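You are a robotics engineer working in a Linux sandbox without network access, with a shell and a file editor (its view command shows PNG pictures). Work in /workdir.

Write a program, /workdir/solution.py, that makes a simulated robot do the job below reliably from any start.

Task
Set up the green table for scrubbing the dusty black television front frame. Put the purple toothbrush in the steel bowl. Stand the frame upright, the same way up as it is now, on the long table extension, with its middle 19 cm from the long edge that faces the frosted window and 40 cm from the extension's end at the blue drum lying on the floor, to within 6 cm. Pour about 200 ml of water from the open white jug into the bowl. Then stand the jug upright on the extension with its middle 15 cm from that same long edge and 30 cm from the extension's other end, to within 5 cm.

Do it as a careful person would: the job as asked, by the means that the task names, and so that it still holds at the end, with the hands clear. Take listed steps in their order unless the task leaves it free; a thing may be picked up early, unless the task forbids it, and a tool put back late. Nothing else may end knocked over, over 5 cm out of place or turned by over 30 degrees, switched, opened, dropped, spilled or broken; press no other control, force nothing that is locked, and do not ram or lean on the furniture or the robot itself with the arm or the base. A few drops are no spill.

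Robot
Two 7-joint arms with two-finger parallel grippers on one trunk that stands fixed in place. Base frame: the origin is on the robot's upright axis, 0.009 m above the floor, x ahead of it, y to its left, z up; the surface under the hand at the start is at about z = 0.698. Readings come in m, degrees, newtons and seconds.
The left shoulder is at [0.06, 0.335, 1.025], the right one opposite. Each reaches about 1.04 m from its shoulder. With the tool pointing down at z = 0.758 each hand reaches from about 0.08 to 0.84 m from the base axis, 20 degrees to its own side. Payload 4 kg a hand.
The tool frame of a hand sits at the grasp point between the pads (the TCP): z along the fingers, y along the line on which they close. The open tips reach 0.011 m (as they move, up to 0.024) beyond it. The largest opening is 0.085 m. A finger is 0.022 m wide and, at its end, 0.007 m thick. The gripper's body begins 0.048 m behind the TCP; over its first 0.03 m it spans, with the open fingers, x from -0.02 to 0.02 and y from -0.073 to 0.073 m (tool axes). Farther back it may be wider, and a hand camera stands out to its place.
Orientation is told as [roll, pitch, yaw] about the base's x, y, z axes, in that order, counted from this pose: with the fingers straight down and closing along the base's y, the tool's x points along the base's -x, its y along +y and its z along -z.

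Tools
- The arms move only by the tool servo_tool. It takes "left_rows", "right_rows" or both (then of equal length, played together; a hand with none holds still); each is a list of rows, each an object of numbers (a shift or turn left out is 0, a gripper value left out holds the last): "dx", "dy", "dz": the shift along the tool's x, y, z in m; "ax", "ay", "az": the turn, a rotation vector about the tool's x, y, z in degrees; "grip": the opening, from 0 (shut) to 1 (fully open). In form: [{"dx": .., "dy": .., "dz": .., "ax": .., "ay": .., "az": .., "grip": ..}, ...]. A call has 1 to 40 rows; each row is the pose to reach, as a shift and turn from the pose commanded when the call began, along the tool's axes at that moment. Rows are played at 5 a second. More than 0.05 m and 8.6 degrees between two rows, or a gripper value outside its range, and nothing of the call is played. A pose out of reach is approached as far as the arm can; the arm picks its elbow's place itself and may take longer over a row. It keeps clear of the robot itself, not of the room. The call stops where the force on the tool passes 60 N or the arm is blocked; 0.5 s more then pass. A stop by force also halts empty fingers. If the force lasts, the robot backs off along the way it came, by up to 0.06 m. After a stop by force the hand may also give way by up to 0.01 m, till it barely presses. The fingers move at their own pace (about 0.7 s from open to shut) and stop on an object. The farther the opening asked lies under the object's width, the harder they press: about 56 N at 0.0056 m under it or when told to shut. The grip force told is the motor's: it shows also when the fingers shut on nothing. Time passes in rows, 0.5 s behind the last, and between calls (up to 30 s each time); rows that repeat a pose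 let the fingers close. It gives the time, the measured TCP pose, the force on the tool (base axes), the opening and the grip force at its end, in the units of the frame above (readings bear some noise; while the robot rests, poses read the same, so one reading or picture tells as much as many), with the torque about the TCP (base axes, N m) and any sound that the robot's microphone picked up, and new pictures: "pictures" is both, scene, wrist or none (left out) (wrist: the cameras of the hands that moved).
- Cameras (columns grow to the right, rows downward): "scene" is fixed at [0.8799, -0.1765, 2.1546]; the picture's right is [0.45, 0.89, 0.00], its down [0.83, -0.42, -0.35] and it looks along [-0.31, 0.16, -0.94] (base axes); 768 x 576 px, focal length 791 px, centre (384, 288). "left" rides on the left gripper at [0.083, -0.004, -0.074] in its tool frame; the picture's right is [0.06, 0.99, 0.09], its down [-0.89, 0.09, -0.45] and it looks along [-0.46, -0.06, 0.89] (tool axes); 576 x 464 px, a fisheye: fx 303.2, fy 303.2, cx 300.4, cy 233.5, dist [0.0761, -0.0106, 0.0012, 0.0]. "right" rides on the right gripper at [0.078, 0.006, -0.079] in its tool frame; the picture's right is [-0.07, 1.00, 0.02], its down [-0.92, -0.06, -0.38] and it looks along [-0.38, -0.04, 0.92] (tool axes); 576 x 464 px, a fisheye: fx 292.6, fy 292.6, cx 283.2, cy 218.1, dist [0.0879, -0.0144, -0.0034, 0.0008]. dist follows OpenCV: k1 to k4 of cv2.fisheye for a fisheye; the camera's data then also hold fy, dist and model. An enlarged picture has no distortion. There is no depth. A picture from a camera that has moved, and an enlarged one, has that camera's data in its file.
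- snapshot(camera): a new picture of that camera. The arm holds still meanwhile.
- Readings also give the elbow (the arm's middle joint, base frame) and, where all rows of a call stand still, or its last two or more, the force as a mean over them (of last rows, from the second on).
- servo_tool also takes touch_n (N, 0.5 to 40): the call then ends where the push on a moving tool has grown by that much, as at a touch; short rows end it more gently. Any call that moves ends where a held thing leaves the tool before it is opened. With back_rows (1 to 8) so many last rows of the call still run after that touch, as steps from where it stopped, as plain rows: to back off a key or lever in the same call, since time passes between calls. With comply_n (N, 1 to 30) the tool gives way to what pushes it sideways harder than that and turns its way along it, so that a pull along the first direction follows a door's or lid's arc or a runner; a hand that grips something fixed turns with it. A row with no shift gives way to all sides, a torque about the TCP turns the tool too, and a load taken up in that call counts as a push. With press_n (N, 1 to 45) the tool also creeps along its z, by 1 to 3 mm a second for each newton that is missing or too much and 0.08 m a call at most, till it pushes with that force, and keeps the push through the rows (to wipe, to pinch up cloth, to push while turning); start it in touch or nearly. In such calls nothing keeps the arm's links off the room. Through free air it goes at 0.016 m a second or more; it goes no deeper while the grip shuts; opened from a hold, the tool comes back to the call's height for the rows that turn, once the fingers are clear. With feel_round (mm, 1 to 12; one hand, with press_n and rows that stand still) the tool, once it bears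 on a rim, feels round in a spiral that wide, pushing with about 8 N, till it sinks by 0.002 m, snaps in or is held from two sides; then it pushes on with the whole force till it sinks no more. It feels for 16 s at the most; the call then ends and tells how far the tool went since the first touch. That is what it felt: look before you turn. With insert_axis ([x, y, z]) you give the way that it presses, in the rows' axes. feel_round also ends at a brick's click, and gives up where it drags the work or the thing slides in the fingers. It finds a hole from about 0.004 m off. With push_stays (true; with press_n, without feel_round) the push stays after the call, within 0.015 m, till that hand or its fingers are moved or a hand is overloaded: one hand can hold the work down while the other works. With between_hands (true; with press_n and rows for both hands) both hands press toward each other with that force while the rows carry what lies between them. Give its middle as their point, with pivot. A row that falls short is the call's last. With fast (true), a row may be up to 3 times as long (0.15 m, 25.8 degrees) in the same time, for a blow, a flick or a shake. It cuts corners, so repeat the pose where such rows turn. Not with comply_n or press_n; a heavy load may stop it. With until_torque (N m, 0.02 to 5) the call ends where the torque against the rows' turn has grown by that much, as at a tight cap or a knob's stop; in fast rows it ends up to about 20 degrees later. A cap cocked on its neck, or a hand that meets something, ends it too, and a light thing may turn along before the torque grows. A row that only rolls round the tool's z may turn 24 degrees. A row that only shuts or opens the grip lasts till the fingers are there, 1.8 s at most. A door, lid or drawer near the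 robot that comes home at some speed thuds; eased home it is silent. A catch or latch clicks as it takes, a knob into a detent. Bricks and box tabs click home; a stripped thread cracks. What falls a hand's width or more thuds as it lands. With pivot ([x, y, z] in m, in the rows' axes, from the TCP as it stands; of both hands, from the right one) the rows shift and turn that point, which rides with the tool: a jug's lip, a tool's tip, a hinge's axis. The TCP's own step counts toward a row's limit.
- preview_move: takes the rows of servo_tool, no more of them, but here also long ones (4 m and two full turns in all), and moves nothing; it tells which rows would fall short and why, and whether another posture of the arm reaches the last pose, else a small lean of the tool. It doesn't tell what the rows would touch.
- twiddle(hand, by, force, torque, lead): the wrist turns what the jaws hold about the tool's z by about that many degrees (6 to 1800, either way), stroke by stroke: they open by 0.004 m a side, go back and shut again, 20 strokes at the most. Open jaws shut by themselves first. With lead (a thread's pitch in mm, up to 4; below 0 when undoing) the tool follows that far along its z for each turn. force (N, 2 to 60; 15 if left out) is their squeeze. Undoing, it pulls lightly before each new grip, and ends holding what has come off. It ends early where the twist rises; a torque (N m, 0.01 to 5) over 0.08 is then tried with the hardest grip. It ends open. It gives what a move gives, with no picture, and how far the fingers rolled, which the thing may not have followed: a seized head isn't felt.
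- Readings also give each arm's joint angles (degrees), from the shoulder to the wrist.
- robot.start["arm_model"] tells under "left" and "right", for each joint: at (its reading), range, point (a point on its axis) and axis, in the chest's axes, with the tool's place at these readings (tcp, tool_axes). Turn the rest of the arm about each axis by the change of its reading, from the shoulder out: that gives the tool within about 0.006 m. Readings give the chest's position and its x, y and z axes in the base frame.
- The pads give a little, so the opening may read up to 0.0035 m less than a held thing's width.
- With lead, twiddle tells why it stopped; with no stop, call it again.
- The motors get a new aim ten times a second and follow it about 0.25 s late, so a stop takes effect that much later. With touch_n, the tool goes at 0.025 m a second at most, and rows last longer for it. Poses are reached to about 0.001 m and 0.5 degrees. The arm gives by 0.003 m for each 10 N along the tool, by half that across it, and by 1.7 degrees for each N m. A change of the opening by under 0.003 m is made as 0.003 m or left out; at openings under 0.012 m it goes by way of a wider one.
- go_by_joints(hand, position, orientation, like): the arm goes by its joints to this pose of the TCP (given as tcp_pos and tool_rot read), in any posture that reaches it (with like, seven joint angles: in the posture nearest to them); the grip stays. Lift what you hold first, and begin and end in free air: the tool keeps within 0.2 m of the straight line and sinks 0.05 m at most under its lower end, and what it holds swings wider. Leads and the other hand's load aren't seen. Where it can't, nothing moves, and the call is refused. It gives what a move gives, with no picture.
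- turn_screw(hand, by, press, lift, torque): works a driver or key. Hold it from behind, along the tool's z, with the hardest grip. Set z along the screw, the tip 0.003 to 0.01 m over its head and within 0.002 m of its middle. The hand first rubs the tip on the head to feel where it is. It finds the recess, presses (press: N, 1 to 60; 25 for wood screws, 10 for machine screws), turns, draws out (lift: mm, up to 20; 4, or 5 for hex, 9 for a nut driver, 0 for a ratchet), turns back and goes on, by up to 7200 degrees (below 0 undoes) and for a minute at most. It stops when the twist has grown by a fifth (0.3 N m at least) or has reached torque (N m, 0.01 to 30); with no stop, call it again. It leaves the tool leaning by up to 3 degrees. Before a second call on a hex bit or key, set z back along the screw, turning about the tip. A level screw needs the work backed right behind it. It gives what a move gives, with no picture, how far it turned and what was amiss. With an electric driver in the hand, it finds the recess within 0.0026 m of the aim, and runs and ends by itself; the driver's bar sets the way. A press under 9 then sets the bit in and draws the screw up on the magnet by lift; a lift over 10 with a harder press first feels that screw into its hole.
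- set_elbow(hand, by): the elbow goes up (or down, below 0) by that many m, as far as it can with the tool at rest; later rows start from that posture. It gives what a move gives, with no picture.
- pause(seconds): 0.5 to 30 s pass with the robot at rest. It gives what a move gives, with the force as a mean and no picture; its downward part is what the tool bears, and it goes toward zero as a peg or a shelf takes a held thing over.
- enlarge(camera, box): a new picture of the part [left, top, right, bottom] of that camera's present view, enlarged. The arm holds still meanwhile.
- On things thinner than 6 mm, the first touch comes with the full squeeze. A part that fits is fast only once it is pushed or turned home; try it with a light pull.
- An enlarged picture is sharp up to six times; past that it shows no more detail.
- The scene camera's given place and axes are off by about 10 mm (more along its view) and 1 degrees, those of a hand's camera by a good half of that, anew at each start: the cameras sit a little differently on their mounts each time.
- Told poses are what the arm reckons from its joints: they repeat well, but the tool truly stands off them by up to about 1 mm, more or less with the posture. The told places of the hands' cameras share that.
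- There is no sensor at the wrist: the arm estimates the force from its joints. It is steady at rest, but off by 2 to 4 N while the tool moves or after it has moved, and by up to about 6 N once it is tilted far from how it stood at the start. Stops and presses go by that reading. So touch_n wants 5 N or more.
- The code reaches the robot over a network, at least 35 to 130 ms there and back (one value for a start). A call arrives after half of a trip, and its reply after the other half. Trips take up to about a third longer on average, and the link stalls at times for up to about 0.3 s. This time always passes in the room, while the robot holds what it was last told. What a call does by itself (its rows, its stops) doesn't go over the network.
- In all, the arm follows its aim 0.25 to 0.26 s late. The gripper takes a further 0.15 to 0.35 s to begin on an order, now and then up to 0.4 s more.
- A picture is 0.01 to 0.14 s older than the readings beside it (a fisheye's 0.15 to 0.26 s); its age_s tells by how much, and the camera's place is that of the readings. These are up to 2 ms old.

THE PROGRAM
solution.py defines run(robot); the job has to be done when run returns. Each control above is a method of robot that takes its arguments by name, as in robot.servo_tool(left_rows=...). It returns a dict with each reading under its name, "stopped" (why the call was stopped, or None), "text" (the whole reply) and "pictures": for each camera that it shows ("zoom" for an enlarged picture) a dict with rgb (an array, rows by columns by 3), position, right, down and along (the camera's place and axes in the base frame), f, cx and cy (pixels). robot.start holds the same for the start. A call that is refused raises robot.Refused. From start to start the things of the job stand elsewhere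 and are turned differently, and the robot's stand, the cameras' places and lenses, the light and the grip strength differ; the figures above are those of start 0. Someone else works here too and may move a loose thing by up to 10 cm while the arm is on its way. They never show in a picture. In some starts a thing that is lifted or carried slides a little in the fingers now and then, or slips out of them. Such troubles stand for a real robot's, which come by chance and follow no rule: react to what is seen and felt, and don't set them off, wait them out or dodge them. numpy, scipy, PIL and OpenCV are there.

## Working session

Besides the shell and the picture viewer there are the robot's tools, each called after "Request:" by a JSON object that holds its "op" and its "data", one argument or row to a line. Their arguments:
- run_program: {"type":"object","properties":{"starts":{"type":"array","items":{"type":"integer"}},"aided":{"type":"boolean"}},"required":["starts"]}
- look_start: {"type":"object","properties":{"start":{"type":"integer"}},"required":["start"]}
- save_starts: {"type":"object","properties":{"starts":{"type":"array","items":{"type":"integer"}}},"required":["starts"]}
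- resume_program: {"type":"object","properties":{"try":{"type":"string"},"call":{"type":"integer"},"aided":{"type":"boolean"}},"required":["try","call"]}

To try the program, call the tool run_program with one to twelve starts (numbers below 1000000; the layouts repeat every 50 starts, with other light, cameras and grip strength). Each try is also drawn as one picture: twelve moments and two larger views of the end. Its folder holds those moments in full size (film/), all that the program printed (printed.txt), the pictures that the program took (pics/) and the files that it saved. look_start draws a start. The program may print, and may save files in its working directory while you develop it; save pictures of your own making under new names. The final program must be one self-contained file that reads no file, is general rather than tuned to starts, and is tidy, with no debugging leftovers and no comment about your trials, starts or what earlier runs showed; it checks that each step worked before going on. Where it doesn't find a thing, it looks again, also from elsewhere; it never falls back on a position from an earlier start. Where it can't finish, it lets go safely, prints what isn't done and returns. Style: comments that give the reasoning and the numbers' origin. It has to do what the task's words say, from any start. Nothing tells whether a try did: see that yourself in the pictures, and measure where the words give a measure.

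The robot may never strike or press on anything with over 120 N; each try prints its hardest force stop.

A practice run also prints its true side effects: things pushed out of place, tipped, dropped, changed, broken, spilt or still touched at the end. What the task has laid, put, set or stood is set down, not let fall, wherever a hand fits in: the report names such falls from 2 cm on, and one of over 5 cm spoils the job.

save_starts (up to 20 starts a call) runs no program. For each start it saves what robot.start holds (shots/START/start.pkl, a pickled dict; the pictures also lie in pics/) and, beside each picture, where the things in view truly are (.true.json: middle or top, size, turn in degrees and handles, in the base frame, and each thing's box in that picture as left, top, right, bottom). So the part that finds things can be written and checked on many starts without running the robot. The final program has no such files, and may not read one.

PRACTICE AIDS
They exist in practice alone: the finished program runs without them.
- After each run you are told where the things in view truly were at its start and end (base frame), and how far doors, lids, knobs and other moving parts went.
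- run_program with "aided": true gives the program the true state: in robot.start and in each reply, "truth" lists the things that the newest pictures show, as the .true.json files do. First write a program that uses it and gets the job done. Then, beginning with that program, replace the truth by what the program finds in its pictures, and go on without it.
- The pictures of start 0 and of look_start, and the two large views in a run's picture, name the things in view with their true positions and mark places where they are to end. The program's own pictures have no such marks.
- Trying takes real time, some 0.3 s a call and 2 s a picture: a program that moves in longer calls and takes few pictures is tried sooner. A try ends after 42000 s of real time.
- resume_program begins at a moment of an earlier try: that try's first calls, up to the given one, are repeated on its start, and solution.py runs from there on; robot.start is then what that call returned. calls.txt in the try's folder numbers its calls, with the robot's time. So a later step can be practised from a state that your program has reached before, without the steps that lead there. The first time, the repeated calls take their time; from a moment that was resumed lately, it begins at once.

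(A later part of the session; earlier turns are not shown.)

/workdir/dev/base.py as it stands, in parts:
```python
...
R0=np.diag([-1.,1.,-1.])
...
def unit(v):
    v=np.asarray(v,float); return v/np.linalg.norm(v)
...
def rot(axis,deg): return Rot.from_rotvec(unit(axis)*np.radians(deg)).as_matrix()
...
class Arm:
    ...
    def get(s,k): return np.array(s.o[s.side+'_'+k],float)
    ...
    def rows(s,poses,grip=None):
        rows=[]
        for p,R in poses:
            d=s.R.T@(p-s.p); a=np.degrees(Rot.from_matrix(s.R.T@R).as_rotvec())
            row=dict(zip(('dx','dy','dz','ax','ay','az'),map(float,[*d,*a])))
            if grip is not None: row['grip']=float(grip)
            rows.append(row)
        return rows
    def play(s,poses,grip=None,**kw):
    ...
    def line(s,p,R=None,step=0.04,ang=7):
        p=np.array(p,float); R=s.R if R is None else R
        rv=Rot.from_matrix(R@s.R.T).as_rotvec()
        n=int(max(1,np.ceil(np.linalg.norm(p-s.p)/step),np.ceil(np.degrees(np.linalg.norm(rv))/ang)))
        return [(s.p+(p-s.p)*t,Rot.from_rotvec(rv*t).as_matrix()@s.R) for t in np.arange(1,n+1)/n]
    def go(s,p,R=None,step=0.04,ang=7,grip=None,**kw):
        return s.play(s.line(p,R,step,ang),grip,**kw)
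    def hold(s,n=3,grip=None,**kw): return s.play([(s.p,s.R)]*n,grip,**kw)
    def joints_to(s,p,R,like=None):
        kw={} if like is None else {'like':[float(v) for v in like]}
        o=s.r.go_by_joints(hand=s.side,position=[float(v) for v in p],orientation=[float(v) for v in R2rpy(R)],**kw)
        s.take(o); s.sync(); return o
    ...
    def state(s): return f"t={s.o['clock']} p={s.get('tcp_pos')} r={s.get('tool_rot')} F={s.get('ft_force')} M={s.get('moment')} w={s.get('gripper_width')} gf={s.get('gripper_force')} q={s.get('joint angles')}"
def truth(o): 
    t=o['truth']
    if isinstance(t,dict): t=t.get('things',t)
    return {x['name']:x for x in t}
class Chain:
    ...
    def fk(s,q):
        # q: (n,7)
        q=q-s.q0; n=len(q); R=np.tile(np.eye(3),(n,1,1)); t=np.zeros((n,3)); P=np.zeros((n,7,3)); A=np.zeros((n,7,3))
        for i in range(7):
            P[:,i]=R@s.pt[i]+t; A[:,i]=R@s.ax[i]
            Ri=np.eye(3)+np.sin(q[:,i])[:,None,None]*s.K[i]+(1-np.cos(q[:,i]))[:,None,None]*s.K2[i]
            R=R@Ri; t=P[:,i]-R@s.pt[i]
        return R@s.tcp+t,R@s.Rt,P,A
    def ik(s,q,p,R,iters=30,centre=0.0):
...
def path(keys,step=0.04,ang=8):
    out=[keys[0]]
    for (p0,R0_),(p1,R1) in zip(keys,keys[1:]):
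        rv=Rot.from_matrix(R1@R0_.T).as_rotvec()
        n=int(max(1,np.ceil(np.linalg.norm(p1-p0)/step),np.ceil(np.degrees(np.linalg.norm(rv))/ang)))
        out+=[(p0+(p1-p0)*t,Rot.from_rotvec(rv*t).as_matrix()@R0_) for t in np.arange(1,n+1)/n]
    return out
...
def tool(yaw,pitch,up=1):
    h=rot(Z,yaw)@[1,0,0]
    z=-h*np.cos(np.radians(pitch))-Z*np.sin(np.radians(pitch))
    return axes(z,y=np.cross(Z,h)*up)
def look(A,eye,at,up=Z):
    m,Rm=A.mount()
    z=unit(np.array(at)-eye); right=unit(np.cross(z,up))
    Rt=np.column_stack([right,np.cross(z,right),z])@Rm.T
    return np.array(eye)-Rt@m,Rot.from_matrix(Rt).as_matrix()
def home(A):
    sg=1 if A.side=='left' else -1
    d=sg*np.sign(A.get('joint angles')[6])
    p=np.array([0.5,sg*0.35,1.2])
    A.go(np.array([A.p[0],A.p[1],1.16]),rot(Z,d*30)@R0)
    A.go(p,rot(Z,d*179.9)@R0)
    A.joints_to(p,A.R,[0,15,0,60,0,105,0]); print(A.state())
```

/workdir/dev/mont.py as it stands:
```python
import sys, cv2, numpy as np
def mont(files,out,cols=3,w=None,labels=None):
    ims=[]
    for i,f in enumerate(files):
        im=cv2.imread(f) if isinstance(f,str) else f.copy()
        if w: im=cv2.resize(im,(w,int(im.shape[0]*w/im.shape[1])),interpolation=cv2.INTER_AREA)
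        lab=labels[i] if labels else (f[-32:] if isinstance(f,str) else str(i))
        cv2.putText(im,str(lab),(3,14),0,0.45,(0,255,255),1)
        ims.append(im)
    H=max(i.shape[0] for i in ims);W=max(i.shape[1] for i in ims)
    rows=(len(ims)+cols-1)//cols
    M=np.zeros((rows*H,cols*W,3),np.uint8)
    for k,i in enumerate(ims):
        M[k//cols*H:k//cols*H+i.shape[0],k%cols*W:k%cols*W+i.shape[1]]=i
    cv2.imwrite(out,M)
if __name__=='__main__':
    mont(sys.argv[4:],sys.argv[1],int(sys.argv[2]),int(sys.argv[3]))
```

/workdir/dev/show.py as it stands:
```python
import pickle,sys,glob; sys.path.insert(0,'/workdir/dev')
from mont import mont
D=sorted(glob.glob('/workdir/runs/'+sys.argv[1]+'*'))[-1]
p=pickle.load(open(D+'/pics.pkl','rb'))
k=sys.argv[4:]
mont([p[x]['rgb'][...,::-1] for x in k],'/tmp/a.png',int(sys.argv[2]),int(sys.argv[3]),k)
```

Request:
{"op": "run_program", "data": {
  "starts": [0],
  "aided": true
}}

```text
start 0: the program ran to its end; ended at 194 s after 190 calls; force stops 0; side effects: water jug is still touched; picture: runs/006_start0/film.png
truly, at the start (base frame, m): purple toothbrush middle [0.744, 0.042, 0.706], turned 26.0 degrees; wash bowl middle [0.596, -0.142, 0.743], turned 8.0 degrees; television front frame middle [0.726, 0.262, 0.86], turned -69.0 degrees; table extension top [0.436, -0.044, 0.698], turned -88.0 degrees; water jug middle [0.338, -0.213, 0.83], turned -47.0 degrees
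truly, at the end (base frame, m): purple toothbrush middle [0.744, 0.042, 0.706], turned 26.0 degrees; wash bowl middle [0.596, -0.142, 0.743], turned 8.0 degrees; television front frame middle [0.726, 0.262, 0.86], turned -69.0 degrees; table extension top [0.436, -0.044, 0.698], turned -88.0 degrees; water jug middle [0.596, -0.36, 0.898], turned -91.0 degrees; small red screwdriver middle [0.902, 0.092, 0.704], turned 34.0 degrees; steel scriber middle [0.835, -0.031, 0.701], turned 23.0 degrees; red pliers middle [0.904, 0.01, 0.704], turned 15.0 degrees; pliers handle middle [0.904, -0.012, 0.705], turned to 0.1 degrees (shut 0.0, open 32.0); pink rag middle [0.903, -0.088, 0.708], its own corners [[0.846, -0.023, 0.704], [0.867, -0.179, 0.699], [1.05, -0.113, 0.699], [0.967, -0.01, 0.699]], 77% lying open; green screwdriver middle [1.003, 0.071, 0.711], turned 11.0 degrees; white offcut of wire middle [0.909, -0.228, 0.701]
truly, parts that move: television channel up key slides from 0 (shut) to 1 (open) mm: -0 at the start, -0 to -0 on the way, -0 at the end; television channel down key slides from 0 (shut) to 1 (open) mm: -0 at the start, -0 to -0 on the way, -0 at the end; pliers handle turns from 0 (shut) to 32 (open) degrees: 0.1 at the start, 0.1 to 0.1 on the way, 0.1 at the end; television volume up key slides from 0 (shut) to 1 (open) mm: -0 at the start, -0 to -0 on the way, -0 at the end; television volume down key slides from 0 (shut) to 1 (open) mm: -0 at the start, -0 to -0 on the way, -0 at the end; television menu key slides from 0 (shut) to 1 (open) mm: -0 at the start, -0 to -0 on the way, -0 at the end; television power key slides from 0 (shut) to 1 (open) mm: -0 at the start, -0 to -0 on the way, -0 at the end
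57 -0.2014  0.9721] r=[ -0.2 -45.2 -90. ] F=[-3.5 -2.5 -7. ] M=[ 0.32 -0.29  0.58] w=0.0232 gf=55.2 q=[40.7 53.9 20.1 53.1 23.8 96.2 62.6]
t=194.1 p=[ 0.5948 -0.4245  0.9368] r=[ -0.7  74.8 -90.9] F=[ 0.5  4.1 -5.6] M=[-0.91 -0.4  -0.06] w=0.0232 gf=55.3 q=[-41.9  69.9 -15.1  51.3 -45.6 105.6 127.1]
{'purple toothbrush': {'name': 'purple toothbrush', 'centre': [0.744, 0.042, 0.706], 'size': [0.183, 0.012, 0.015], 'yaw': 26.0, 'tilt': 0, 'foot_top_z': [0.698, 0.714]}, 'wash bowl': {'name': 'wash bowl', 'centre': [0.596, -0.142, 0.743], 'size': [0.196, 0.193, 0.088], 'yaw': 8.0, 'tilt': 0, 'foot_top_z': [0.698, 0.787]}, 'television front frame': {'name': 'television front frame', 'centre': [0.726, 0.262, 0.86], 'size': [0.434, 0.161, 0.323], 'yaw': -69.0, 'tilt': 0, 'foot_top_z': [0.698, 1.022]}, 'table extension': {'name': 'table extension', 'top': [0.436, -0.044, 0.698], 'size': [1.257, 0.363], 'yaw': -88.0}, 'water jug': {'name': 'water jug', 'centre': [0.596, -0.36, 0.898], 'size': [0.167, 0.116, 0.263], 'yaw': -91.0, 'tilt': 2, 'foot_top_z': [0.764, 1.032], 'handles': [[0.595, -0.429, 0.932]]}, 'small red screwdriver': {'name': 'small red screwdriver', 'centre': [0.902, 0.092, 0.704], 'size': [0.19, 0.014, 0.012], 'yaw': 34.0, 'tilt': 0, 'foot_top_z': [0.698, 0.71]}, 'steel scriber': {'name': 'steel scriber', 'centre': [0.835, -0.031, 0.701], 'size': [0.152, 0.006, 0.006], 'yaw': 23.0, 'tilt': 19, 'foot_top_z': [0.697, 0.705]}, 'red pliers': {'name': 'red pliers', 'centre': [0.904, 0.01, 0.704], 'size': [0.188, 0.041, 0.012], 'yaw': 15.0, 'tilt': 0, 'foot_top_z': [0.698, 0.71]}, 'pliers handle': {'name': 'pliers handle', 'centre': [0.904, -0.012, 0.705], 'moves': 'turns', 'axis': [0.0, 0.0, 1.0], 'pivot': [0.951, 0.014, 0.698], 'now': 0.1, 'shut_open': [0.0, 32.0]}, 'pink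 rag': {'name': 'pink rag', 'centre': [0.903, -0.088, 0.708], 'corners': [[1.05, -0.113, 0.699], [0.921, 0.005, 0.71], [0.813, -0.119, 0.699], [0.915, -0.2, 0.699]], 'top_z': 0.732, 'own_corners': [[0.846, -0.023, 0.704], [0.867, -0.179, 0.699], [1.05, -0.113, 0.699], [0.967, -0.01, 0.699]], 'lies_open': 0.77}, 'green screwdriver': {'name': 'green screwdriver', 'centre': [1.003, 0.071, 0.711], 'size': [0.241, 0.025, 0.025], 'yaw': 11.0, 'tilt': 0, 'foot_top_z': [0.698, 0.723]}, 'white offcut of wire': {'name': 'white offcut of wire', 'centre': [0.909, -0.228, 0.701], 'corners': [[0.937, -0.237, 0.7], [0.913, -0.19, 0.706], [0.858, -0.23, 0.699], [0.914, -0.25, 0.699]], 'top_z': 0.706}}
```

```bash
cd /workdir; head -29 runs/006*/printed.txt | cut -c1-200
```

```text
t=7.5 p=[0.5004 0.3501 1.1996] r=[  0.3   0.1 179.8] F=[-0.5  0.2 -0.1] M=[-0.13 -0.06  0.02] w=0.0853 gf=0.1 q=[ -0.2  19.1   4.8  54.9  -1.9 106.    4.4]
t=21.5 p=[ 0.4998 -0.35    1.2   ] r=[   0.     0.2 -179.8] F=[-1.1  1.3 -0.5] M=[-0.22 -0.22  0.11] w=0.0853 gf=0.1 q=[  0.9  18.9   6.2  55.1  -2.1 105.9   4.6]
t=25.6 p=[0.6143 0.0263 0.92  ] r=[-2.1 65.7 73.3] F=[-0.3  3.   0.3] M=[-0.25 -0.1   0.02] w=0.0853 gf=0.0 q=[-10.3  65.1 -30.5  63.4 -39.5  72.1 117.3]
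t=31.1 p=[ 0.4202 -0.3012  0.8859] r=[  0.2  75.2 -46.9] F=[1.  2.7 1.6] M=[-0.82 -0.84  0.32] w=0.0853 gf=0.1 q=[-27.5  67.6 -17.8  71.5 -21.1 107.8 149.3]
t=33.6 p=[ 0.3808 -0.2595  0.8715] r=[  0.1  75.2 -47. ] F=[-0.1  4.2  1.1] M=[-0.83 -0.52  0.38] w=0.0512 gf=0.1 q=[-26.7  65.4 -19.1  83.7 -21.7  97.5 151.4]
t=35.8 p=[ 0.3808 -0.2595  0.8716] r=[  0.1  75.3 -46.9] F=[0.6 4.1 0.8] M=[-0.71 -0.45  0.41] w=0.0232 gf=55.4 q=[-26.7  65.4 -19.1  83.6 -21.7  97.5 151.4]
t=39.1 p=[ 0.3809 -0.2598  0.9414] r=[ -0.2  74.9 -47.4] F=[ 2.   2.9 -9.1] M=[-0.99 -0.77  0.18] w=0.0232 gf=55.6 q=[-26.9  57.3 -19.3  84.9 -24.5 102.9 148.3]
{'name': 'water jug', 'centre': [0.339, -0.213, 0.899], 'size': [0.167, 0.116, 0.263], 'yaw': -48.0, 'tilt': 0, 'foot_top_z': [0.767, 1.032], 'handles': [[0.384, -0.263, 0.936]]}
t=44.5 p=[ 0.5948 -0.4248  0.9377] r=[ -1.1  75.1 -91.2] F=[ 1.4  2.6 -7.7] M=[-1.48 -0.6   0.24] w=0.0232 gf=55.6 q=[-42.2  70.2 -15.7  50.9 -45.3 105.8 126.7]
60 [-11.4  -9.8  -9.9  -9.9  -9.8  -9.8] 57.3 [ 0.   -0.39  0.11] 0.0232 61 []
63 [ -9.5 -10.2 -10.4 -10.3 -10.3 -10.1] 64.3 [ 0.39 -0.07  0.07] 0.0232 63 []
66 [-10.6  -9.7 -11.2 -10.3  -9.4  -9.4] 70.6 [ 0.27 -0.69 -0.05] 0.0232 66 []
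69 [-10.1 -11.4 -10.3 -11.7 -10.8 -11.9] 77.1 [ 0.23 -0.51 -0.14] 0.0232 69 []
72 [ -9.5 -10.5 -11.  -10.4  -8.8 -11.9] 83.1 [ 0.   -0.74 -0.01] 0.0232 72 []
75 [-10.  -11.2 -11.1 -11.7 -11.8 -11.3] 89.4 [ 0.47 -0.53  0.11] 0.0232 75 []
78 [ -8.9 -11.4 -10.1  -9.9 -10.1 -10.2] 95.5 [ 0.24 -0.99  0.11] 0.0232 78 []
81 [-10.3 -10.6 -12.5 -10.  -10.6 -11.1] 102.4 [ 0.16 -0.72  0.12] 0.0232 81 []
84 [-11.8 -11.3  -9.5 -10.2 -10.2 -10.1] 108.4 [ 0.61 -0.24  0.12] 0.0232 84 []
87 [-11.  -11.3 -11.3 -11.2 -11.2 -11.3] 114.8 [ 0.57 -0.6   0.05] 0.0232 87 []
90 [-12.3 -12.2 -12.3 -12.2 -12.2 -12.1] 121.0 [ 0.24 -0.46  0.27] 0.0232 89 []
93 [-11.8 -11.5 -11.6 -11.5 -11.6 -11.7] 127.2 [ 0.29 -0.52  0.22] 0.0232 92 []
96 [-10.6 -10.5 -10.6 -10.5 -10.5 -10.5] 133.2 [ 0.26 -0.57  0.3 ] 0.0232 95 []
99 [-11.7 -11.5 -11.6 -11.7 -11.6 -11.6] 139.4 [ 0.48 -0.24  0.29] 0.0232 98 []
102 [-12.5 -11.8 -11.7 -11.8 -11.8 -11.9] 145.8 [ 0.48 -0.72  0.41] 0.0232 101 []
105 [-10.8 -10.6 -10.6 -10.6 -10.5 -10.6] 151.9 [ 0.55 -0.49  0.4 ] 0.0232 103 []
108 [-11.7 -11.  -10.9 -10.7 -10.7 -10.5] 158.0 [ 0.61 -0.47  0.34] 0.0232 106 []
111 [ -9.9 -10.6 -10.4 -10.2 -10.1 -10.1] 164.9 [ 0.45 -0.21  0.32] 0.0232 109 []
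114 [-9.4 -9.5 -9.3 -9.2 -9.1 -9.1] 170.9 [ 0.08 -0.36  0.26] 0.0232 113 []
117 [-8.3 -8.3 -8.  -8.  -7.8 -7.7] 177.1 [ 0.21 -0.16  0.29] 0.0232 115 []
```

```bash
cd /workdir; python3 dev/show.py 006 3 520 l102 l111 l117 s102 s114 end
```

```text
(no output)
```

View /tmp/a.png

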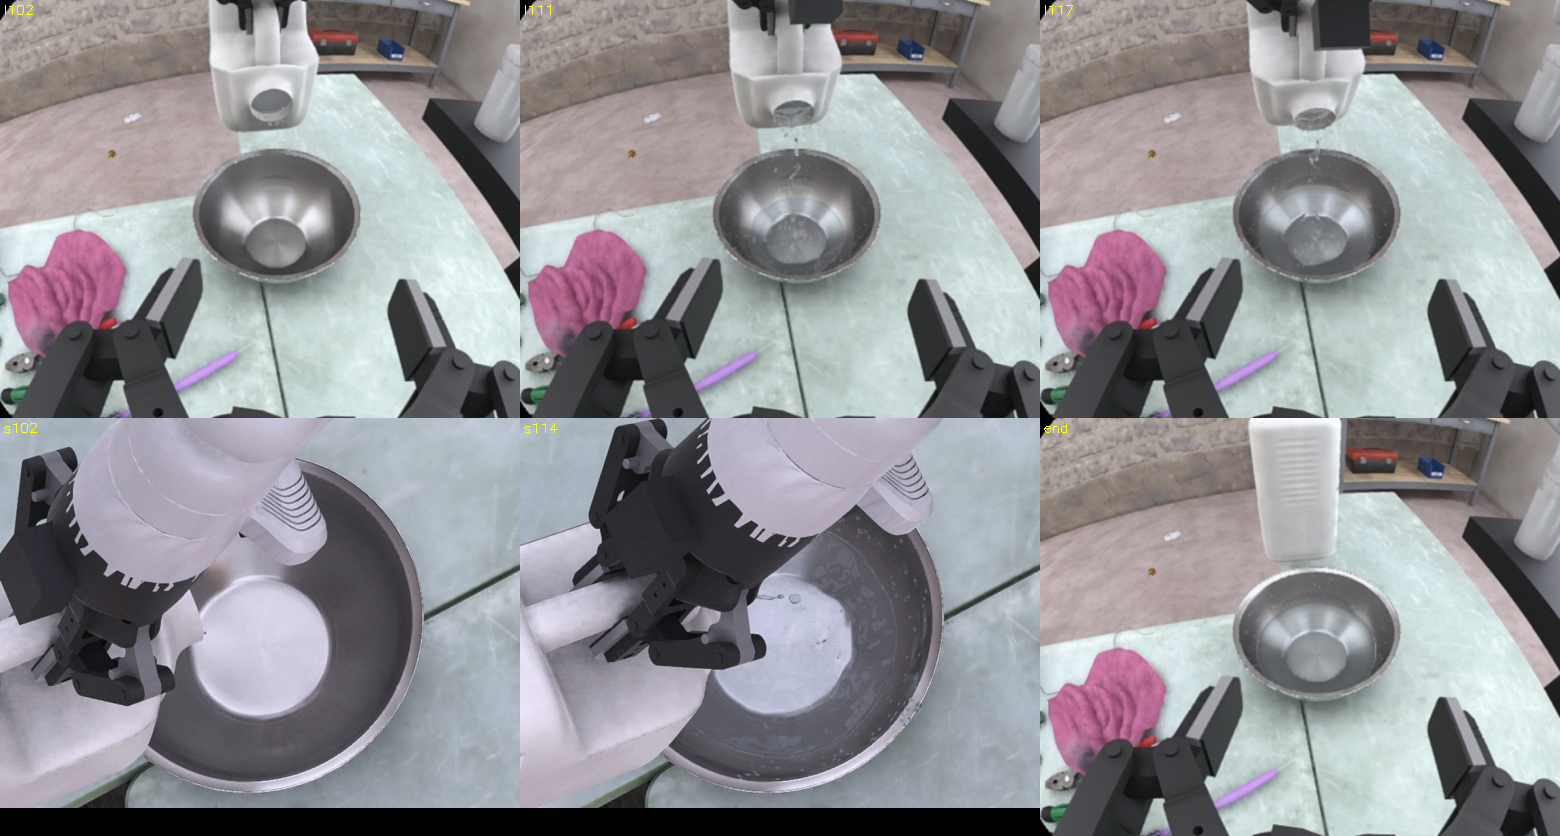

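```bash
cd /workdir
cat > dev/e4.py <<'E'
def run(robot):
    L=Arm(robot,'left'); R=Arm(robot,'right'); T=truth(robot.start)
    pics={}
    def snap(name,cam,box=None):
        if box: o=robot.enlarge(camera=cam,box=box); pics[name]=o['pictures']['zoom']
        else: o=robot.snapshot(camera=cam); pics[name]=o['pictures'][cam]
        pics[name]['o']={k:v for k,v in o.items() if k!='pictures'}
        pickle.dump(pics,open('pics.pkl','wb'))
        return o
    f=T['television front frame']; F=np.array([*f['centre'][:2],f['foot_top_z'][0]]); yaw=f['yaw']; H=f['size'][2]
    u=rot(Z,yaw)@[1,0,0]; v=np.cross(Z,u)
    home(L); snap('home','left')
    top=F+v*0.065+Z*(H-0.015)
    L.go(*look(L,F-v*0.25+Z*0.52,F+Z*0.1)); print(L.state()); snap('a','left')
    L.go(*look(L,top-v*0.2+Z*0.0,top-Z*0.07)); print(L.state()); snap('b','left'); snap('bz','left',[220,70,380,200])
    L.go(*look(L,top-v*0.2+Z*0.1,top)); snap('cz','left',[220,170,380,300])
    L.go(*look(L,top-v*0.03+Z*0.2,top,v)); print(L.state()); snap('d','left'); snap('dz','left',[220,170,380,300])
    L.go(*look(L,top-v*0.15+u*0.3+Z*0.15,top-Z*0.12+u*0.1)); print(L.state()); snap('e','left')
    Rg=tool(yaw+90+180+20,0); g=top
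    L.go(g-Rg[:,2]*0.12+Z*0.05,Rg);L.go(g-Rg[:,2]*0.08,Rg); print(L.state()); snap('f','left')
    L.go(g,touch_n=8); print(L.state()); snap('g','left')
    L.hold(5,grip=0); print(L.state()); print(truth(snap('h','left'))['television front frame'])
    L.go(L.p+Z*0.03,step=0.005); L.hold(3); print(L.state()); print(truth(snap('i','scene'))['television front frame'])
    goal=np.array([0.435,0.19,F[2]]); Tn=rot(Z,-88-yaw)
    L.go(goal+Tn@(L.p-F),Tn@L.R,step=0.015); print(L.state()); print(truth(snap('j','scene'))['television front frame'])
    L.go(L.p-Z*0.03,step=0.004); print(L.state()); L.hold(4,grip=1); print(truth(snap('k','scene'))['television front frame'])
    L.go(L.p-L.R[:,2]*0.05,step=0.01); print(L.state())
E
cat dev/base.py dev/e4.py > solution.py
```

```text
(no output)
```

Request:
{"op": "run_program", "data": {
  "starts": [0],
  "aided": true
}}

```text
start 0: the program ran to its end; ended at 44 s after 32 calls; force stops 0; side effects: the hand isn't clear of tv front; picture: runs/007_start0/film.png
truly, at the start (base frame, m): purple toothbrush middle [0.744, 0.042, 0.706], turned 26.0 degrees; wash bowl middle [0.596, -0.142, 0.743], turned 8.0 degrees; television front frame middle [0.726, 0.262, 0.86], turned -69.0 degrees; table extension top [0.436, -0.044, 0.698], turned -88.0 degrees; water jug middle [0.338, -0.213, 0.83], turned -47.0 degrees
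truly, at the end (base frame, m): purple toothbrush middle [0.744, 0.042, 0.706], turned 26.0 degrees; wash bowl middle [0.596, -0.142, 0.743], turned 8.0 degrees; television front frame middle [0.467, 0.159, 0.86], turned -89.0 degrees; table extension top [0.436, -0.044, 0.698], turned -88.0 degrees; water jug middle [0.338, -0.213, 0.83], turned -47.0 degrees
truly, parts that move: television volume up key slides from 0 (shut) to 1 (open) mm: -0 at the start, -0 to -0 on the way, -0 at the end; television channel down key slides from 0 (shut) to 1 (open) mm: -0 at the start, -0 to -0 on the way, -0 at the end; television volume down key slides from 0 (shut) to 1 (open) mm: -0 at the start, -0 to -0 on the way, -0 at the end; television channel up key slides from 0 (shut) to 1 (open) mm: -0 at the start, -0 to -0 on the way, -0 at the end; television menu key slides from 0 (shut) to 1 (open) mm: -0 at the start, -0 to -0 on the way, -0 at the end; television power key slides from 0 (shut) to 1 (open) mm: -0 at the start, -0 to -0 on the way, -0 at the end; pliers handle turns from 0 (shut) to 32 (open) degrees: 0.1 at the start, 0.1 to 0.1 on the way, 0.1 at the end
.4  0.4 -0.9] M=[0.01 0.25 0.11] w=0.0853 gf=0.0 q=[  24.3   64.8   -4.9  117.2  138.2  102.  -173.7]
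t=17.4 p=[0.738  0.2607 1.0969] r=[   2.6   35.7 -163.2] F=[ 0.9 -0.9 -0.4] M=[-0.05  0.29  0.2 ] w=0.0853 gf=0.1 q=[-13.   36.4 -49.2  68.5  54.3  61.8 -55.8]
short ['left hand out of reach, approached as far as the arm can: row 7 (row 7: joint 4 at its end (1 is at the shoulder); short by 0.032 m and 7.0 degrees)']
t=20.2 p=[0.7592 0.0815 1.0654] r=[  -7.4   58.4 -136.2] F=[0.7 0.8 2.5] M=[-0.38  0.52  0.06] w=0.0853 gf=0.1 q=[ 40.1  73.2 -14.3   2.6  74.2 100.  -74.8]
t=23.6 p=[0.7267 0.2325 1.0056] r=[ 59.1  90.  -79.8] F=[2.5 0.3 3.3] M=[-0.33  0.72  0.38] w=0.0853 gf=0.0 q=[  33.4   55.6   -2.1   89.3  102.8   83.1 -145.5]
t=27.5 p=[0.7874 0.2856 1.0059] r=[   6.1   89.9 -132.9] F=[-0.4  0.9  0.6] M=[-0.08  0.47 -0.12] w=0.0853 gf=0.1 q=[  26.8   57.4    0.5   83.5  107.5   75.6 -143.3]
t=30.3 p=[0.7873 0.2856 1.0058] r=[   6.5   89.9 -132.6] F=[-0.8  1.5  0.3] M=[-0.06  0.41 -0.19] w=0.0 gf=31.5 q=[  26.8   57.4    0.5   83.6  107.5   75.6 -143.3]
{'name': 'television front frame', 'centre': [0.737, 0.269, 0.865], 'size': [0.434, 0.161, 0.323], 'yaw': -69.0, 'tilt': 4, 'foot_top_z': [0.698, 1.032]}
t=33.5 p=[0.7872 0.2857 1.0352] r=[  -3.    89.7 -142.1] F=[ 1.2  2.6 -4.8] M=[ 0.1   0.27 -0.08] w=0.0 gf=31.7 q=[  26.7   54.2    0.3   83.7  106.7   74.7 -140.2]
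{'name': 'television front frame', 'centre': [0.746, 0.275, 0.888], 'size': [0.434, 0.161, 0.323], 'yaw': -69.0, 'tilt': 1, 'foot_top_z': [0.723, 1.054]}
t=38.3 p=[0.5    0.1925 1.0353] r=[  -6.3   89.7 -164.4] F=[ 4.5  1.3 -5.2] M=[0.11 0.29 0.06] w=0.0 gf=31.2 q=[  50.    40.3  -11.7  135.    99.8   96.2 -173.5]
{'name': 'television front frame', 'centre': [0.454, 0.195, 0.89], 'size': [0.434, 0.161, 0.323], 'yaw': -88.0, 'tilt': 2, 'foot_top_z': [0.724, 1.056]}
t=40.7 p=[0.5002 0.1924 1.0067] r=[  40.3   90.  -117.6] F=[ 2.3 -0.7 -0.4] M=[0.04 0.26 0.29] w=0.0 gf=31.8 q=[  32.8   52.8  -35.8  134.2  102.5  117.3 -175.2]
{'name': 'television front frame', 'centre': [0.467, 0.159, 0.86], 'size': [0.434, 0.161, 0.323], 'yaw': -89.0, 'tilt': 0, 'foot_top_z': [0.698, 1.022]}
short ['left hand out of reach, approached as far as the arm can: row 2 (row 2: joint 6, 7 at its end (1 is at the shoulder); short by 0.009 m and 0.0 degrees)']
t=44.0 p=[0.494  0.1883 1.0073] r=[  -3.9   90.  -161.7] F=[3.4 2.6 0.1] M=[ 0.03  0.45 -0.22] w=0.0853 gf=0.1 q=[  33.9   52.8  -36.3  134.   100.9  117.7 -175.6]
```

```bash
cd /workdir; head -8 runs/007*/printed.txt | cut -c1-200;  python3 dev/show.py 007 3 520 a bz cz dz e h
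```

```text
t=7.5 p=[0.5004 0.3501 1.1996] r=[  0.3   0.1 179.8] F=[-0.5  0.2 -0.1] M=[-0.13 -0.06  0.02] w=0.0853 gf=0.1 q=[ -0.2  19.1   4.8  54.9  -1.9 106.    4.4]
t=10.6 p=[0.5125 0.1731 1.1079] r=[  -1.1   57.9 -166.2] F=[2.2 1.7 0.5] M=[-0.29  0.61 -0.18] w=0.0853 gf=0.1 q=[  31.1    5.9  -18.8  117.3   73.7   54.8 -109.4]
t=12.8 p=[0.6813 0.239  0.9335] r=[-151.2   81.2   44.8] F=[ 0.4  0.4 -0.9] M=[0.01 0.25 0.11] w=0.0853 gf=0.0 q=[  24.3   64.8   -4.9  117.2  138.2  102.  -173.7]
t=17.4 p=[0.738  0.2607 1.0969] r=[   2.6   35.7 -163.2] F=[ 0.9 -0.9 -0.4] M=[-0.05  0.29  0.2 ] w=0.0853 gf=0.1 q=[-13.   36.4 -49.2  68.5  54.3  61.8 -55.8]
short ['left hand out of reach, approached as far as the arm can: row 7 (row 7: joint 4 at its end (1 is at the shoulder); short by 0.032 m and 7.0 degrees)']
t=20.2 p=[0.7592 0.0815 1.0654] r=[  -7.4   58.4 -136.2] F=[0.7 0.8 2.5] M=[-0.38  0.52  0.06] w=0.0853 gf=0.1 q=[ 40.1  73.2 -14.3   2.6  74.2 100.  -74.8]
t=23.6 p=[0.7267 0.2325 1.0056] r=[ 59.1  90.  -79.8] F=[2.5 0.3 3.3] M=[-0.33  0.72  0.38] w=0.0853 gf=0.0 q=[  33.4   55.6   -2.1   89.3  102.8   83.1 -145.5]
t=27.5 p=[0.7874 0.2856 1.0059] r=[   6.1   89.9 -132.9] F=[-0.4  0.9  0.6] M=[-0.08  0.47 -0.12] w=0.0853 gf=0.1 q=[  26.8   57.4    0.5   83.5  107.5   75.6 -143.3]
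```

View /tmp/a.png

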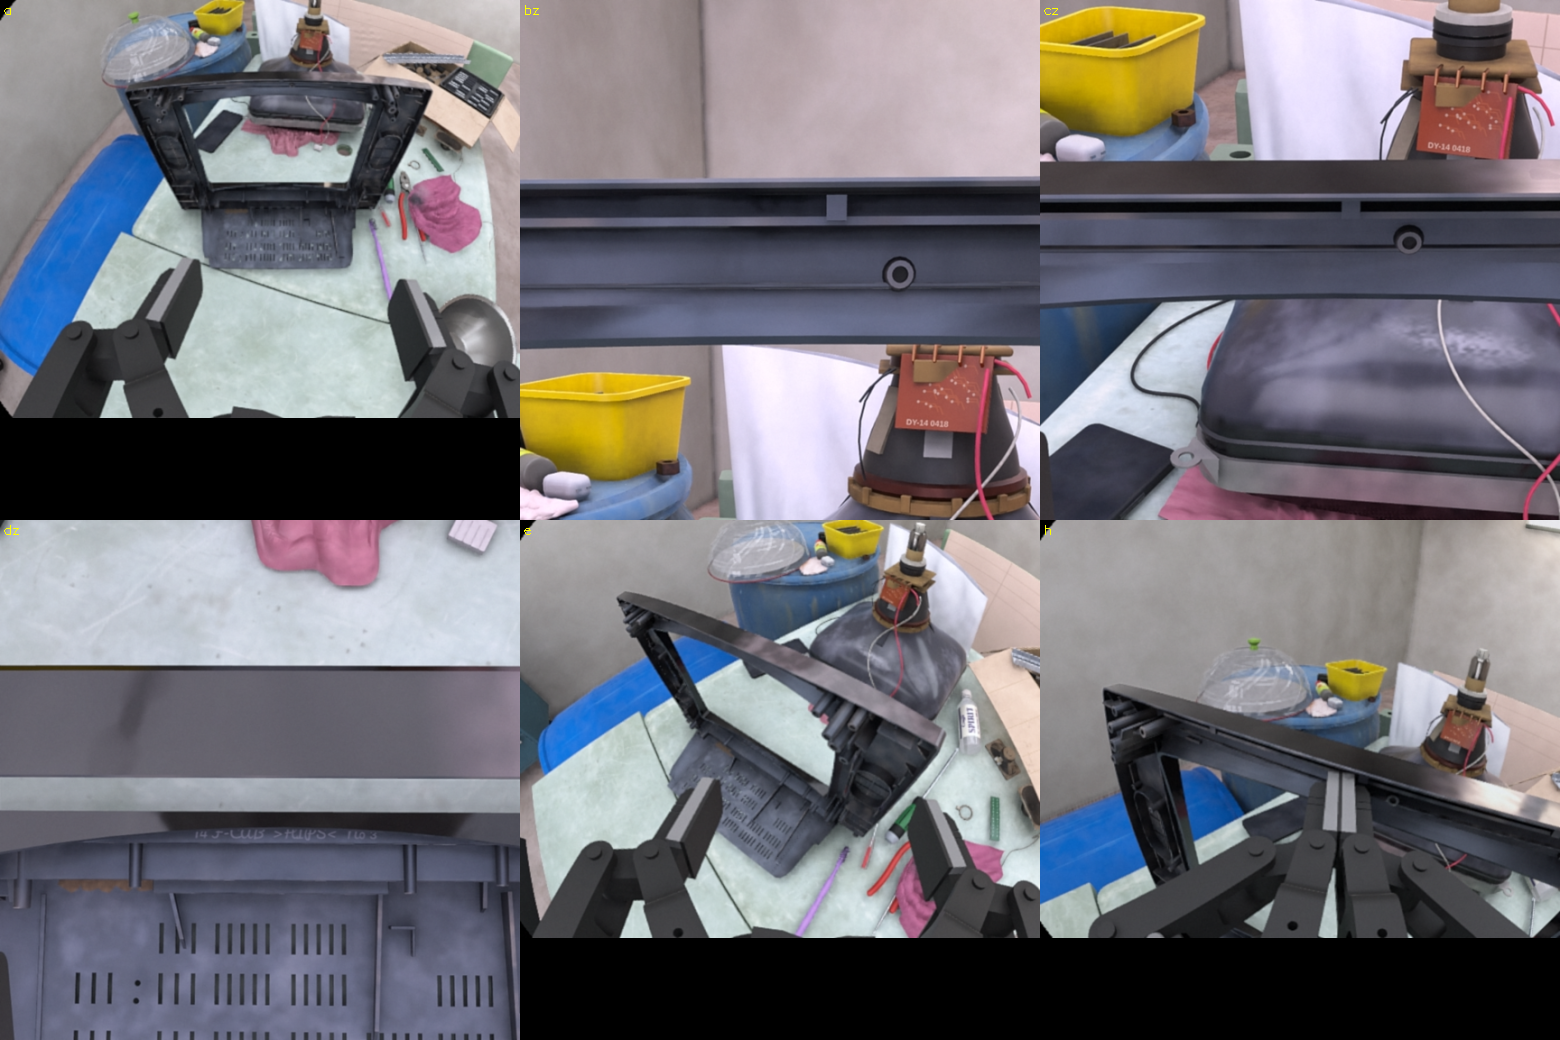

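```bash
cd /workdir; cat > dev/e5.py <<'E'
def run(robot):
    L=Arm(robot,'left'); R=Arm(robot,'right'); log=[]
    home(L); home(R); R.go([0.4,-0.55,1.2])
    rng=np.random.default_rng(0)
    for k in range(22):
        p=rng.uniform([0.4,0.1,1.15],[0.7,0.5,1.25]); Rt=tool(180+rng.uniform(-50,50),rng.uniform(5,70))@rot(Z,rng.uniform(-40,40))
        ln=L.line(p,Rt); n=3 if k<14 else 40
        for i in range(0,len(ln),n):
            q0=L.get('joint angles'); a=(L.p,L.R); o=L.play(ln[i:i+n]); log.append((q0,a,ln[i:i+n],L.get('joint angles'),'out of reach' in o['text'],o['clock']))
    o=robot.preview_move(left_rows=L.rows([(L.p+[0.1,0,0],L.R),(L.p+[0.7,0,0],L.R)])); print(o)
    o=robot.preview_move(left_rows=L.rows([(L.p+[0.01,0,0],L.R)])); print(o)
    pickle.dump(log,open('log.pkl','wb'))
E
cat dev/base.py dev/e5.py > solution.py
cat > dev/t3.py <<'E'
exec(open('dev/base.py').read())
import glob
log=pickle.load(open(glob.glob('runs/008*/log.pkl')[0],'rb'))
st=pickle.load(open('shots/0/start.pkl','rb')); ch=Chain(st,'left')
def swivel(q):
    _,_,P,_=ch.fk(np.radians([q])); S,E,W=P[0,1],P[0,3],P[0,5]; a=unit(W-S); up=unit(Z-a*(a@Z)); sd=np.cross(up,a)
    return np.degrees(np.arctan2((E-S)@sd,(E-S)@up)),E
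for q0,a,ln,q1,short,t in log:
    q=np.radians([q0])
    for p,R in path([a]+ln,0.02,4): q,e,_=ch.ik(q,p,R,4,0)
    q=np.degrees(q[0])
    print(len(ln),q1.round().astype(int),'sw %.1f pred %.1f act %.1f'%(swivel(q0)[0],swivel(q)[0],swivel(q1)[0]),'S' if short else '')
E
```

```text
(no output)
```

Request:
{"op": "run_program", "data": {
  "starts": [0],
  "aided": true
}}

```text
start 0: the program ran to its end; ended at 111 s after 69 calls; force stops 0; side effects: none; picture: runs/008_start0/film.png
truly, at the start (base frame, m): purple toothbrush middle [0.744, 0.042, 0.706], turned 26.0 degrees; wash bowl middle [0.596, -0.142, 0.743], turned 8.0 degrees; television front frame middle [0.726, 0.262, 0.86], turned -69.0 degrees; table extension top [0.436, -0.044, 0.698], turned -88.0 degrees; water jug middle [0.338, -0.213, 0.83], turned -47.0 degrees
truly, at the end (base frame, m): purple toothbrush middle [0.744, 0.042, 0.706], turned 26.0 degrees; wash bowl middle [0.596, -0.142, 0.743], turned 8.0 degrees; television front frame middle [0.726, 0.262, 0.86], turned -69.0 degrees; table extension top [0.436, -0.044, 0.698], turned -88.0 degrees; water jug middle [0.338, -0.213, 0.83], turned -47.0 degrees
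t=7.5 p=[0.5004 0.3501 1.1996] r=[  0.3   0.1 179.8] F=[-0.5  0.2 -0.1] M=[-0.13 -0.06  0.02] w=0.0853 gf=0.1 q=[ -0.2  19.1   4.8  54.9  -1.9 106.    4.4]
t=21.5 p=[ 0.4995 -0.3501  1.1998] r=[  -0.2    0.  -179.9] F=[-1.7  0.8  0.1] M=[-0.14 -0.36  0.16] w=0.0853 gf=0.0 q=[  1.   19.    6.7  54.9  -2.4 106.1   4.7]
{'stopped': None, 'text': 'left hand would fall short: row 2 (row 2: joint 4 at its end (1 is at the shoulder); short by 0.449 m and 0.0 degrees; no clear posture reaches the last pose from here)', 'left hand would fall short': 'row 2 (row 2: joint 4 at its end (1 is at the shoulder); short by 0.449 m and 0.0 degrees; no clear posture reaches the last pose from here)', 'truth': [{'name': 'purple toothbrush', 'centre': [0.744, 0.042, 0.706], 'size': [0.183, 0.012, 0.015], 'yaw': 26.0, 'tilt': 0, 'foot_top_z': [0.698, 0.714]}, {'name': 'wash bowl', 'centre': [0.596, -0.142, 0.743], 'size': [0.196, 0.193, 0.088], 'yaw': 8.0, 'tilt': 0, 'foot_top_z': [0.698, 0.787]}, {'name': 'television front frame', 'centre': [0.726, 0.262, 0.86], 'size': [0.434, 0.161, 0.323], 'yaw': -69.0, 'tilt': 0, 'foot_top_z': [0.698, 1.022]}, {'name': 'table extension', 'top': [0.436, -0.044, 0.698], 'size': [1.257, 0.363], 'yaw': -88.0}, {'name': 'water jug', 'centre': [0.338, -0.213, 0.83], 'size': [0.167, 0.116, 0.263], 'yaw': -47.0, 'tilt': 0, 'foot_top_z': [0.698, 0.962], 'handles': [[0.385, -0.263, 0.866]]}], 'pictures': {}}
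{'stopped': None, 'text': 'every row is in reach', 'every row is in reach': '', 'truth': [{'name': 'purple toothbrush', 'centre': [0.744, 0.042, 0.706], 'size': [0.183, 0.012, 0.015], 'yaw': 26.0, 'tilt': 0, 'foot_top_z': [0.698, 0.714]}, {'name': 'wash bowl', 'centre': [0.596, -0.142, 0.743], 'size': [0.196, 0.193, 0.088], 'yaw': 8.0, 'tilt': 0, 'foot_top_z': [0.698, 0.787]}, {'name': 'television front frame', 'centre': [0.726, 0.262, 0.86], 'size': [0.434, 0.161, 0.323], 'yaw': -69.0, 'tilt': 0, 'foot_top_z': [0.698, 1.022]}, {'name': 'table extension', 'top': [0.436, -0.044, 0.698], 'size': [1.257, 0.363], 'yaw': -88.0}, {'name': 'water jug', 'centre': [0.338, -0.213, 0.83], 'size': [0.167, 0.116, 0.263], 'yaw': -47.0, 'tilt': 0, 'foot_top_z': [0.698, 0.962], 'handles': [[0.385, -0.263, 0.866]]}], 'pictures': {}}
```

```bash
cd /workdir; python3 dev/t3.py
```

```text
3 [ 0 16  0 62 -2 94 18] sw -1.6 pred 0.3 act 0.3 
3 [-1 13 -3 69 -5 83 35] sw 0.3 pred 1.5 act 1.5 
3 [ -4  13  -7  74 -11  74  54] sw 1.5 pred 2.6 act 2.6 
3 [ -8  14 -11  78 -18  67  76] sw 2.6 pred 4.2 act 4.2 
1 [-10  15 -13  78 -21  66  84] sw 4.2 pred 5.1 act 5.1 
3 [-10  10 -10  85 -23  57  69] sw 5.1 pred 2.6 act 2.7 
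3 [ -8   5  -7  91 -20  49  48] sw 2.7 pred 1.1 act 1.1 
3 [ -4   2  -6  94 -10  43  21] sw 1.1 pred 0.4 act 0.4 
3 [ -1   1  -6  95   5  42 -12] sw 0.4 pred 0.3 act 0.3 
3 [  2   2  -6  92  17  48 -41] sw 0.3 pred 0.5 act 0.4 
3 [  5   5  -5  86  25  58 -66] sw 0.4 pred 0.8 act 0.9 
3 [  7  10  -2  78  26  68 -83] sw 0.9 pred 0.9 act 0.9 
2 [  7  13   0  71  25  76 -92] sw 0.9 pred 0.5 act 0.4 
3 [  8  11  -4  74  25  70 -78] sw 0.4 pred 1.6 act 1.6 
3 [  7  11  -8  74  21  66 -59] sw 1.6 pred 2.7 act 2.6 
3 [  5  12 -12  72  16  64 -39] sw 2.6 pred 4.4 act 4.2 
3 [  3  16 -17  66  10  66 -18] sw 4.2 pred 7.5 act 7.5 
3 [  3  23 -22  56   8  72   0] sw 7.5 pred 12.8 act 12.5 
2 [  5  29 -25  46   8  79  12] sw 12.5 pred 17.4 act 17.2 
3 [-20   9 -31  82 -11  58  36] sw 17.2 pred 7.5 act 7.2 
3 [-37  -4 -21 105 -40  58  81] sw 7.2 pred -2.9 act -2.9 
3 [-42  -8 -35 102 -27  49  47] sw -2.9 pred -7.9 act -9.1 
3 [-68 -12 -66  95 -11  49  12] sw -9.1 pred -11.8 act -20.2 
3 [-93 -23 -84  83 -11  60  -7] sw -20.2 pred -39.9 act -40.5 
3 [-110  -35  -88   64  -16   78  -21] sw -40.5 pred -58.6 act -59.2 
1 [-116  -38  -89   57  -17   85  -26] sw -59.2 pred -64.0 act -64.2 
3 [-100  -38  -81   87  -27   52  -24] sw -64.2 pred -54.6 act -58.8 
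1 [-98 -38 -80  96 -34  41 -19] sw -58.8 pred -54.3 act -57.4 
3 [-84 -10 -67 100 -27  37   9] sw -57.4 pred -17.5 act -17.1 
3 [-77   2 -43  87 -37  60  44] sw -17.1 pred 2.8 act 1.9 
3 [-73 -16 -52 104 -32  35  23] sw 1.9 pred -26.6 act -23.6 
3 [-88 -44 -67 105 -33  31  -1] sw -23.6 pred -66.4 act -66.6 
2 [-93 -65 -66  98 -34  42 -16] sw -66.6 pred -90.1 act -91.1 
3 [-83 -38 -60 103 -30  44   1] sw -91.1 pred -63.0 act -63.1 
3 [-72 -19 -43  97 -28  62  16] sw -63.1 pred -28.8 act -30.0 
3 [-70  -3 -32  82 -26  88  27] sw -30.0 pred -3.0 act -3.4 
3 [-72 -23 -33 101 -41  69  18] sw -3.4 pred -31.4 act -32.7 
3 [-63 -37 -44 111 -37  45 -14] sw -32.7 pred -77.3 act -61.7 
3 [ -61  -35  -77  107   24   37 -102] sw -61.7 pred -95.3 act -51.6 
1 [ -68  -36  -91  103   36   45 -121] sw -51.6 pred -59.1 act -48.0 
3 [ -63  -32  -88  111   47   34 -111] sw -48.0 pred -42.3 act -43.1 
3 [ -59  -25  -85  117   60   27 -100] sw -43.1 pred -35.9 act -35.2 
3 [-54 -16 -82 120  70  24 -85] sw -35.2 pred -23.9 act -24.2 
3 [ 18 -16   5 127  40  11 -20] sw -24.2 pred 2.9 act 1.8 
3 [ 65 -38  51 118  31  35  26] sw 1.8 pred 58.9 act 59.1 
3 [ 78 -53  56  98  31  66  52] sw 59.1 pred 86.4 act 87.0 
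1 [ 82 -55  58  90  31  76  60] sw 87.0 pred 91.4 act 91.0 
3 [ 78 -46  61  94  35  63  46] sw 91.0 pred 75.4 act 75.3 
2 [ 77 -37  65  96  37  56  35] sw 75.3 pred 60.6 act 60.1 
3 [ 89 -24  75  95  34  45  18] sw 60.1 pred 38.1 act 37.6 
3 [120 -18 100  88  39  43  -3] sw 37.6 pred 22.6 act 25.0 
1 [134 -19 110  84  44  44 -12] sw 25.0 pred 24.3 act 24.4 
8 [107  28 106 120  70  31 -89] sw 24.4 pred -22.2 act -40.6 
9 [  6  34  38  47 -15  83  22] sw -40.6 pred -29.0 act -25.2 
9 [  9 -20  10 110  40  47 -68] sw -25.2 pred 15.7 act 7.5 
11 [ 92 -20  96 103  34  20  19] sw 7.5 pred 22.5 act 26.2 
8 [ 65 -32  63  92   1  76  10] sw 26.2 pred 57.5 act 55.1 
6 [138 -34 106  50  21  88  -6] sw 55.1 pred 45.3 act 49.2 
8 [ 22 -17  -5 119  66  33 -98] sw 49.2 pred -3.2 act -4.1 
8 [ 36  14  36  90 -34  38  41] sw -4.1 pred -13.3 act -10.7 
```

```bash
cd /workdir
cat > dev/e6.py <<'E'
def run(robot):
    L=Arm(robot,'left'); R=Arm(robot,'right')
    pics={}
    def keep(name,o,cam):
        pics[name]=dict(o['pictures'][cam]); pics[name]['o']={k:v for k,v in o.items() if k!='pictures'}; pics[name]['cam']=cam
    def snap(name,cam): keep(name,robot.snapshot(camera=cam),cam)
    for c in ('left','right','scene'): keep(c+'0',robot.start,c)
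    for A in (L,R):
        sg=1 if A.side=='left' else -1
        d=sg*np.sign(A.get('joint angles')[6])
        p=np.array([0.5,sg*0.35,1.2])
        A.go(np.array([A.p[0],A.p[1],1.16]),rot(Z,d*30)@R0)
        A.go([0.5,sg*0.25,1.18],rot(Z,d*90)@R0); snap(A.side+'1',A.side)
        A.go(p,rot(Z,d*179.9)@R0)
        A.joints_to(p,A.R,[0,15,0,60,0,105,0]); snap(A.side+'2',A.side)
    L.joints_to(*look(L,np.array([0.47,0.2,1.27]),[0.76,0.24,0.8]),[20,10,0,100,40,60,-70]); snap('left3','left'); print(L.get('joint angles'))
    L.joints_to([0.5,0.35,1.2],rot(Z,180)@R0,[0,15,0,60,0,105,0])
    R.go(*look(R,np.array([0.55,-0.15,1.22]),[0.63,-0.12,0.72])); snap('right3','right'); print(R.get('joint angles'))
    R.go(*look(R,np.array([0.4,-0.45,1.25]),[0.38,-0.3,0.85])); snap('right4','right'); print(R.get('joint angles'))
    snap('scene1','scene')
    pickle.dump(pics,open('pics.pkl','wb'))
E
cat dev/base.py dev/e6.py > solution.py
```

```text
(no output)
```

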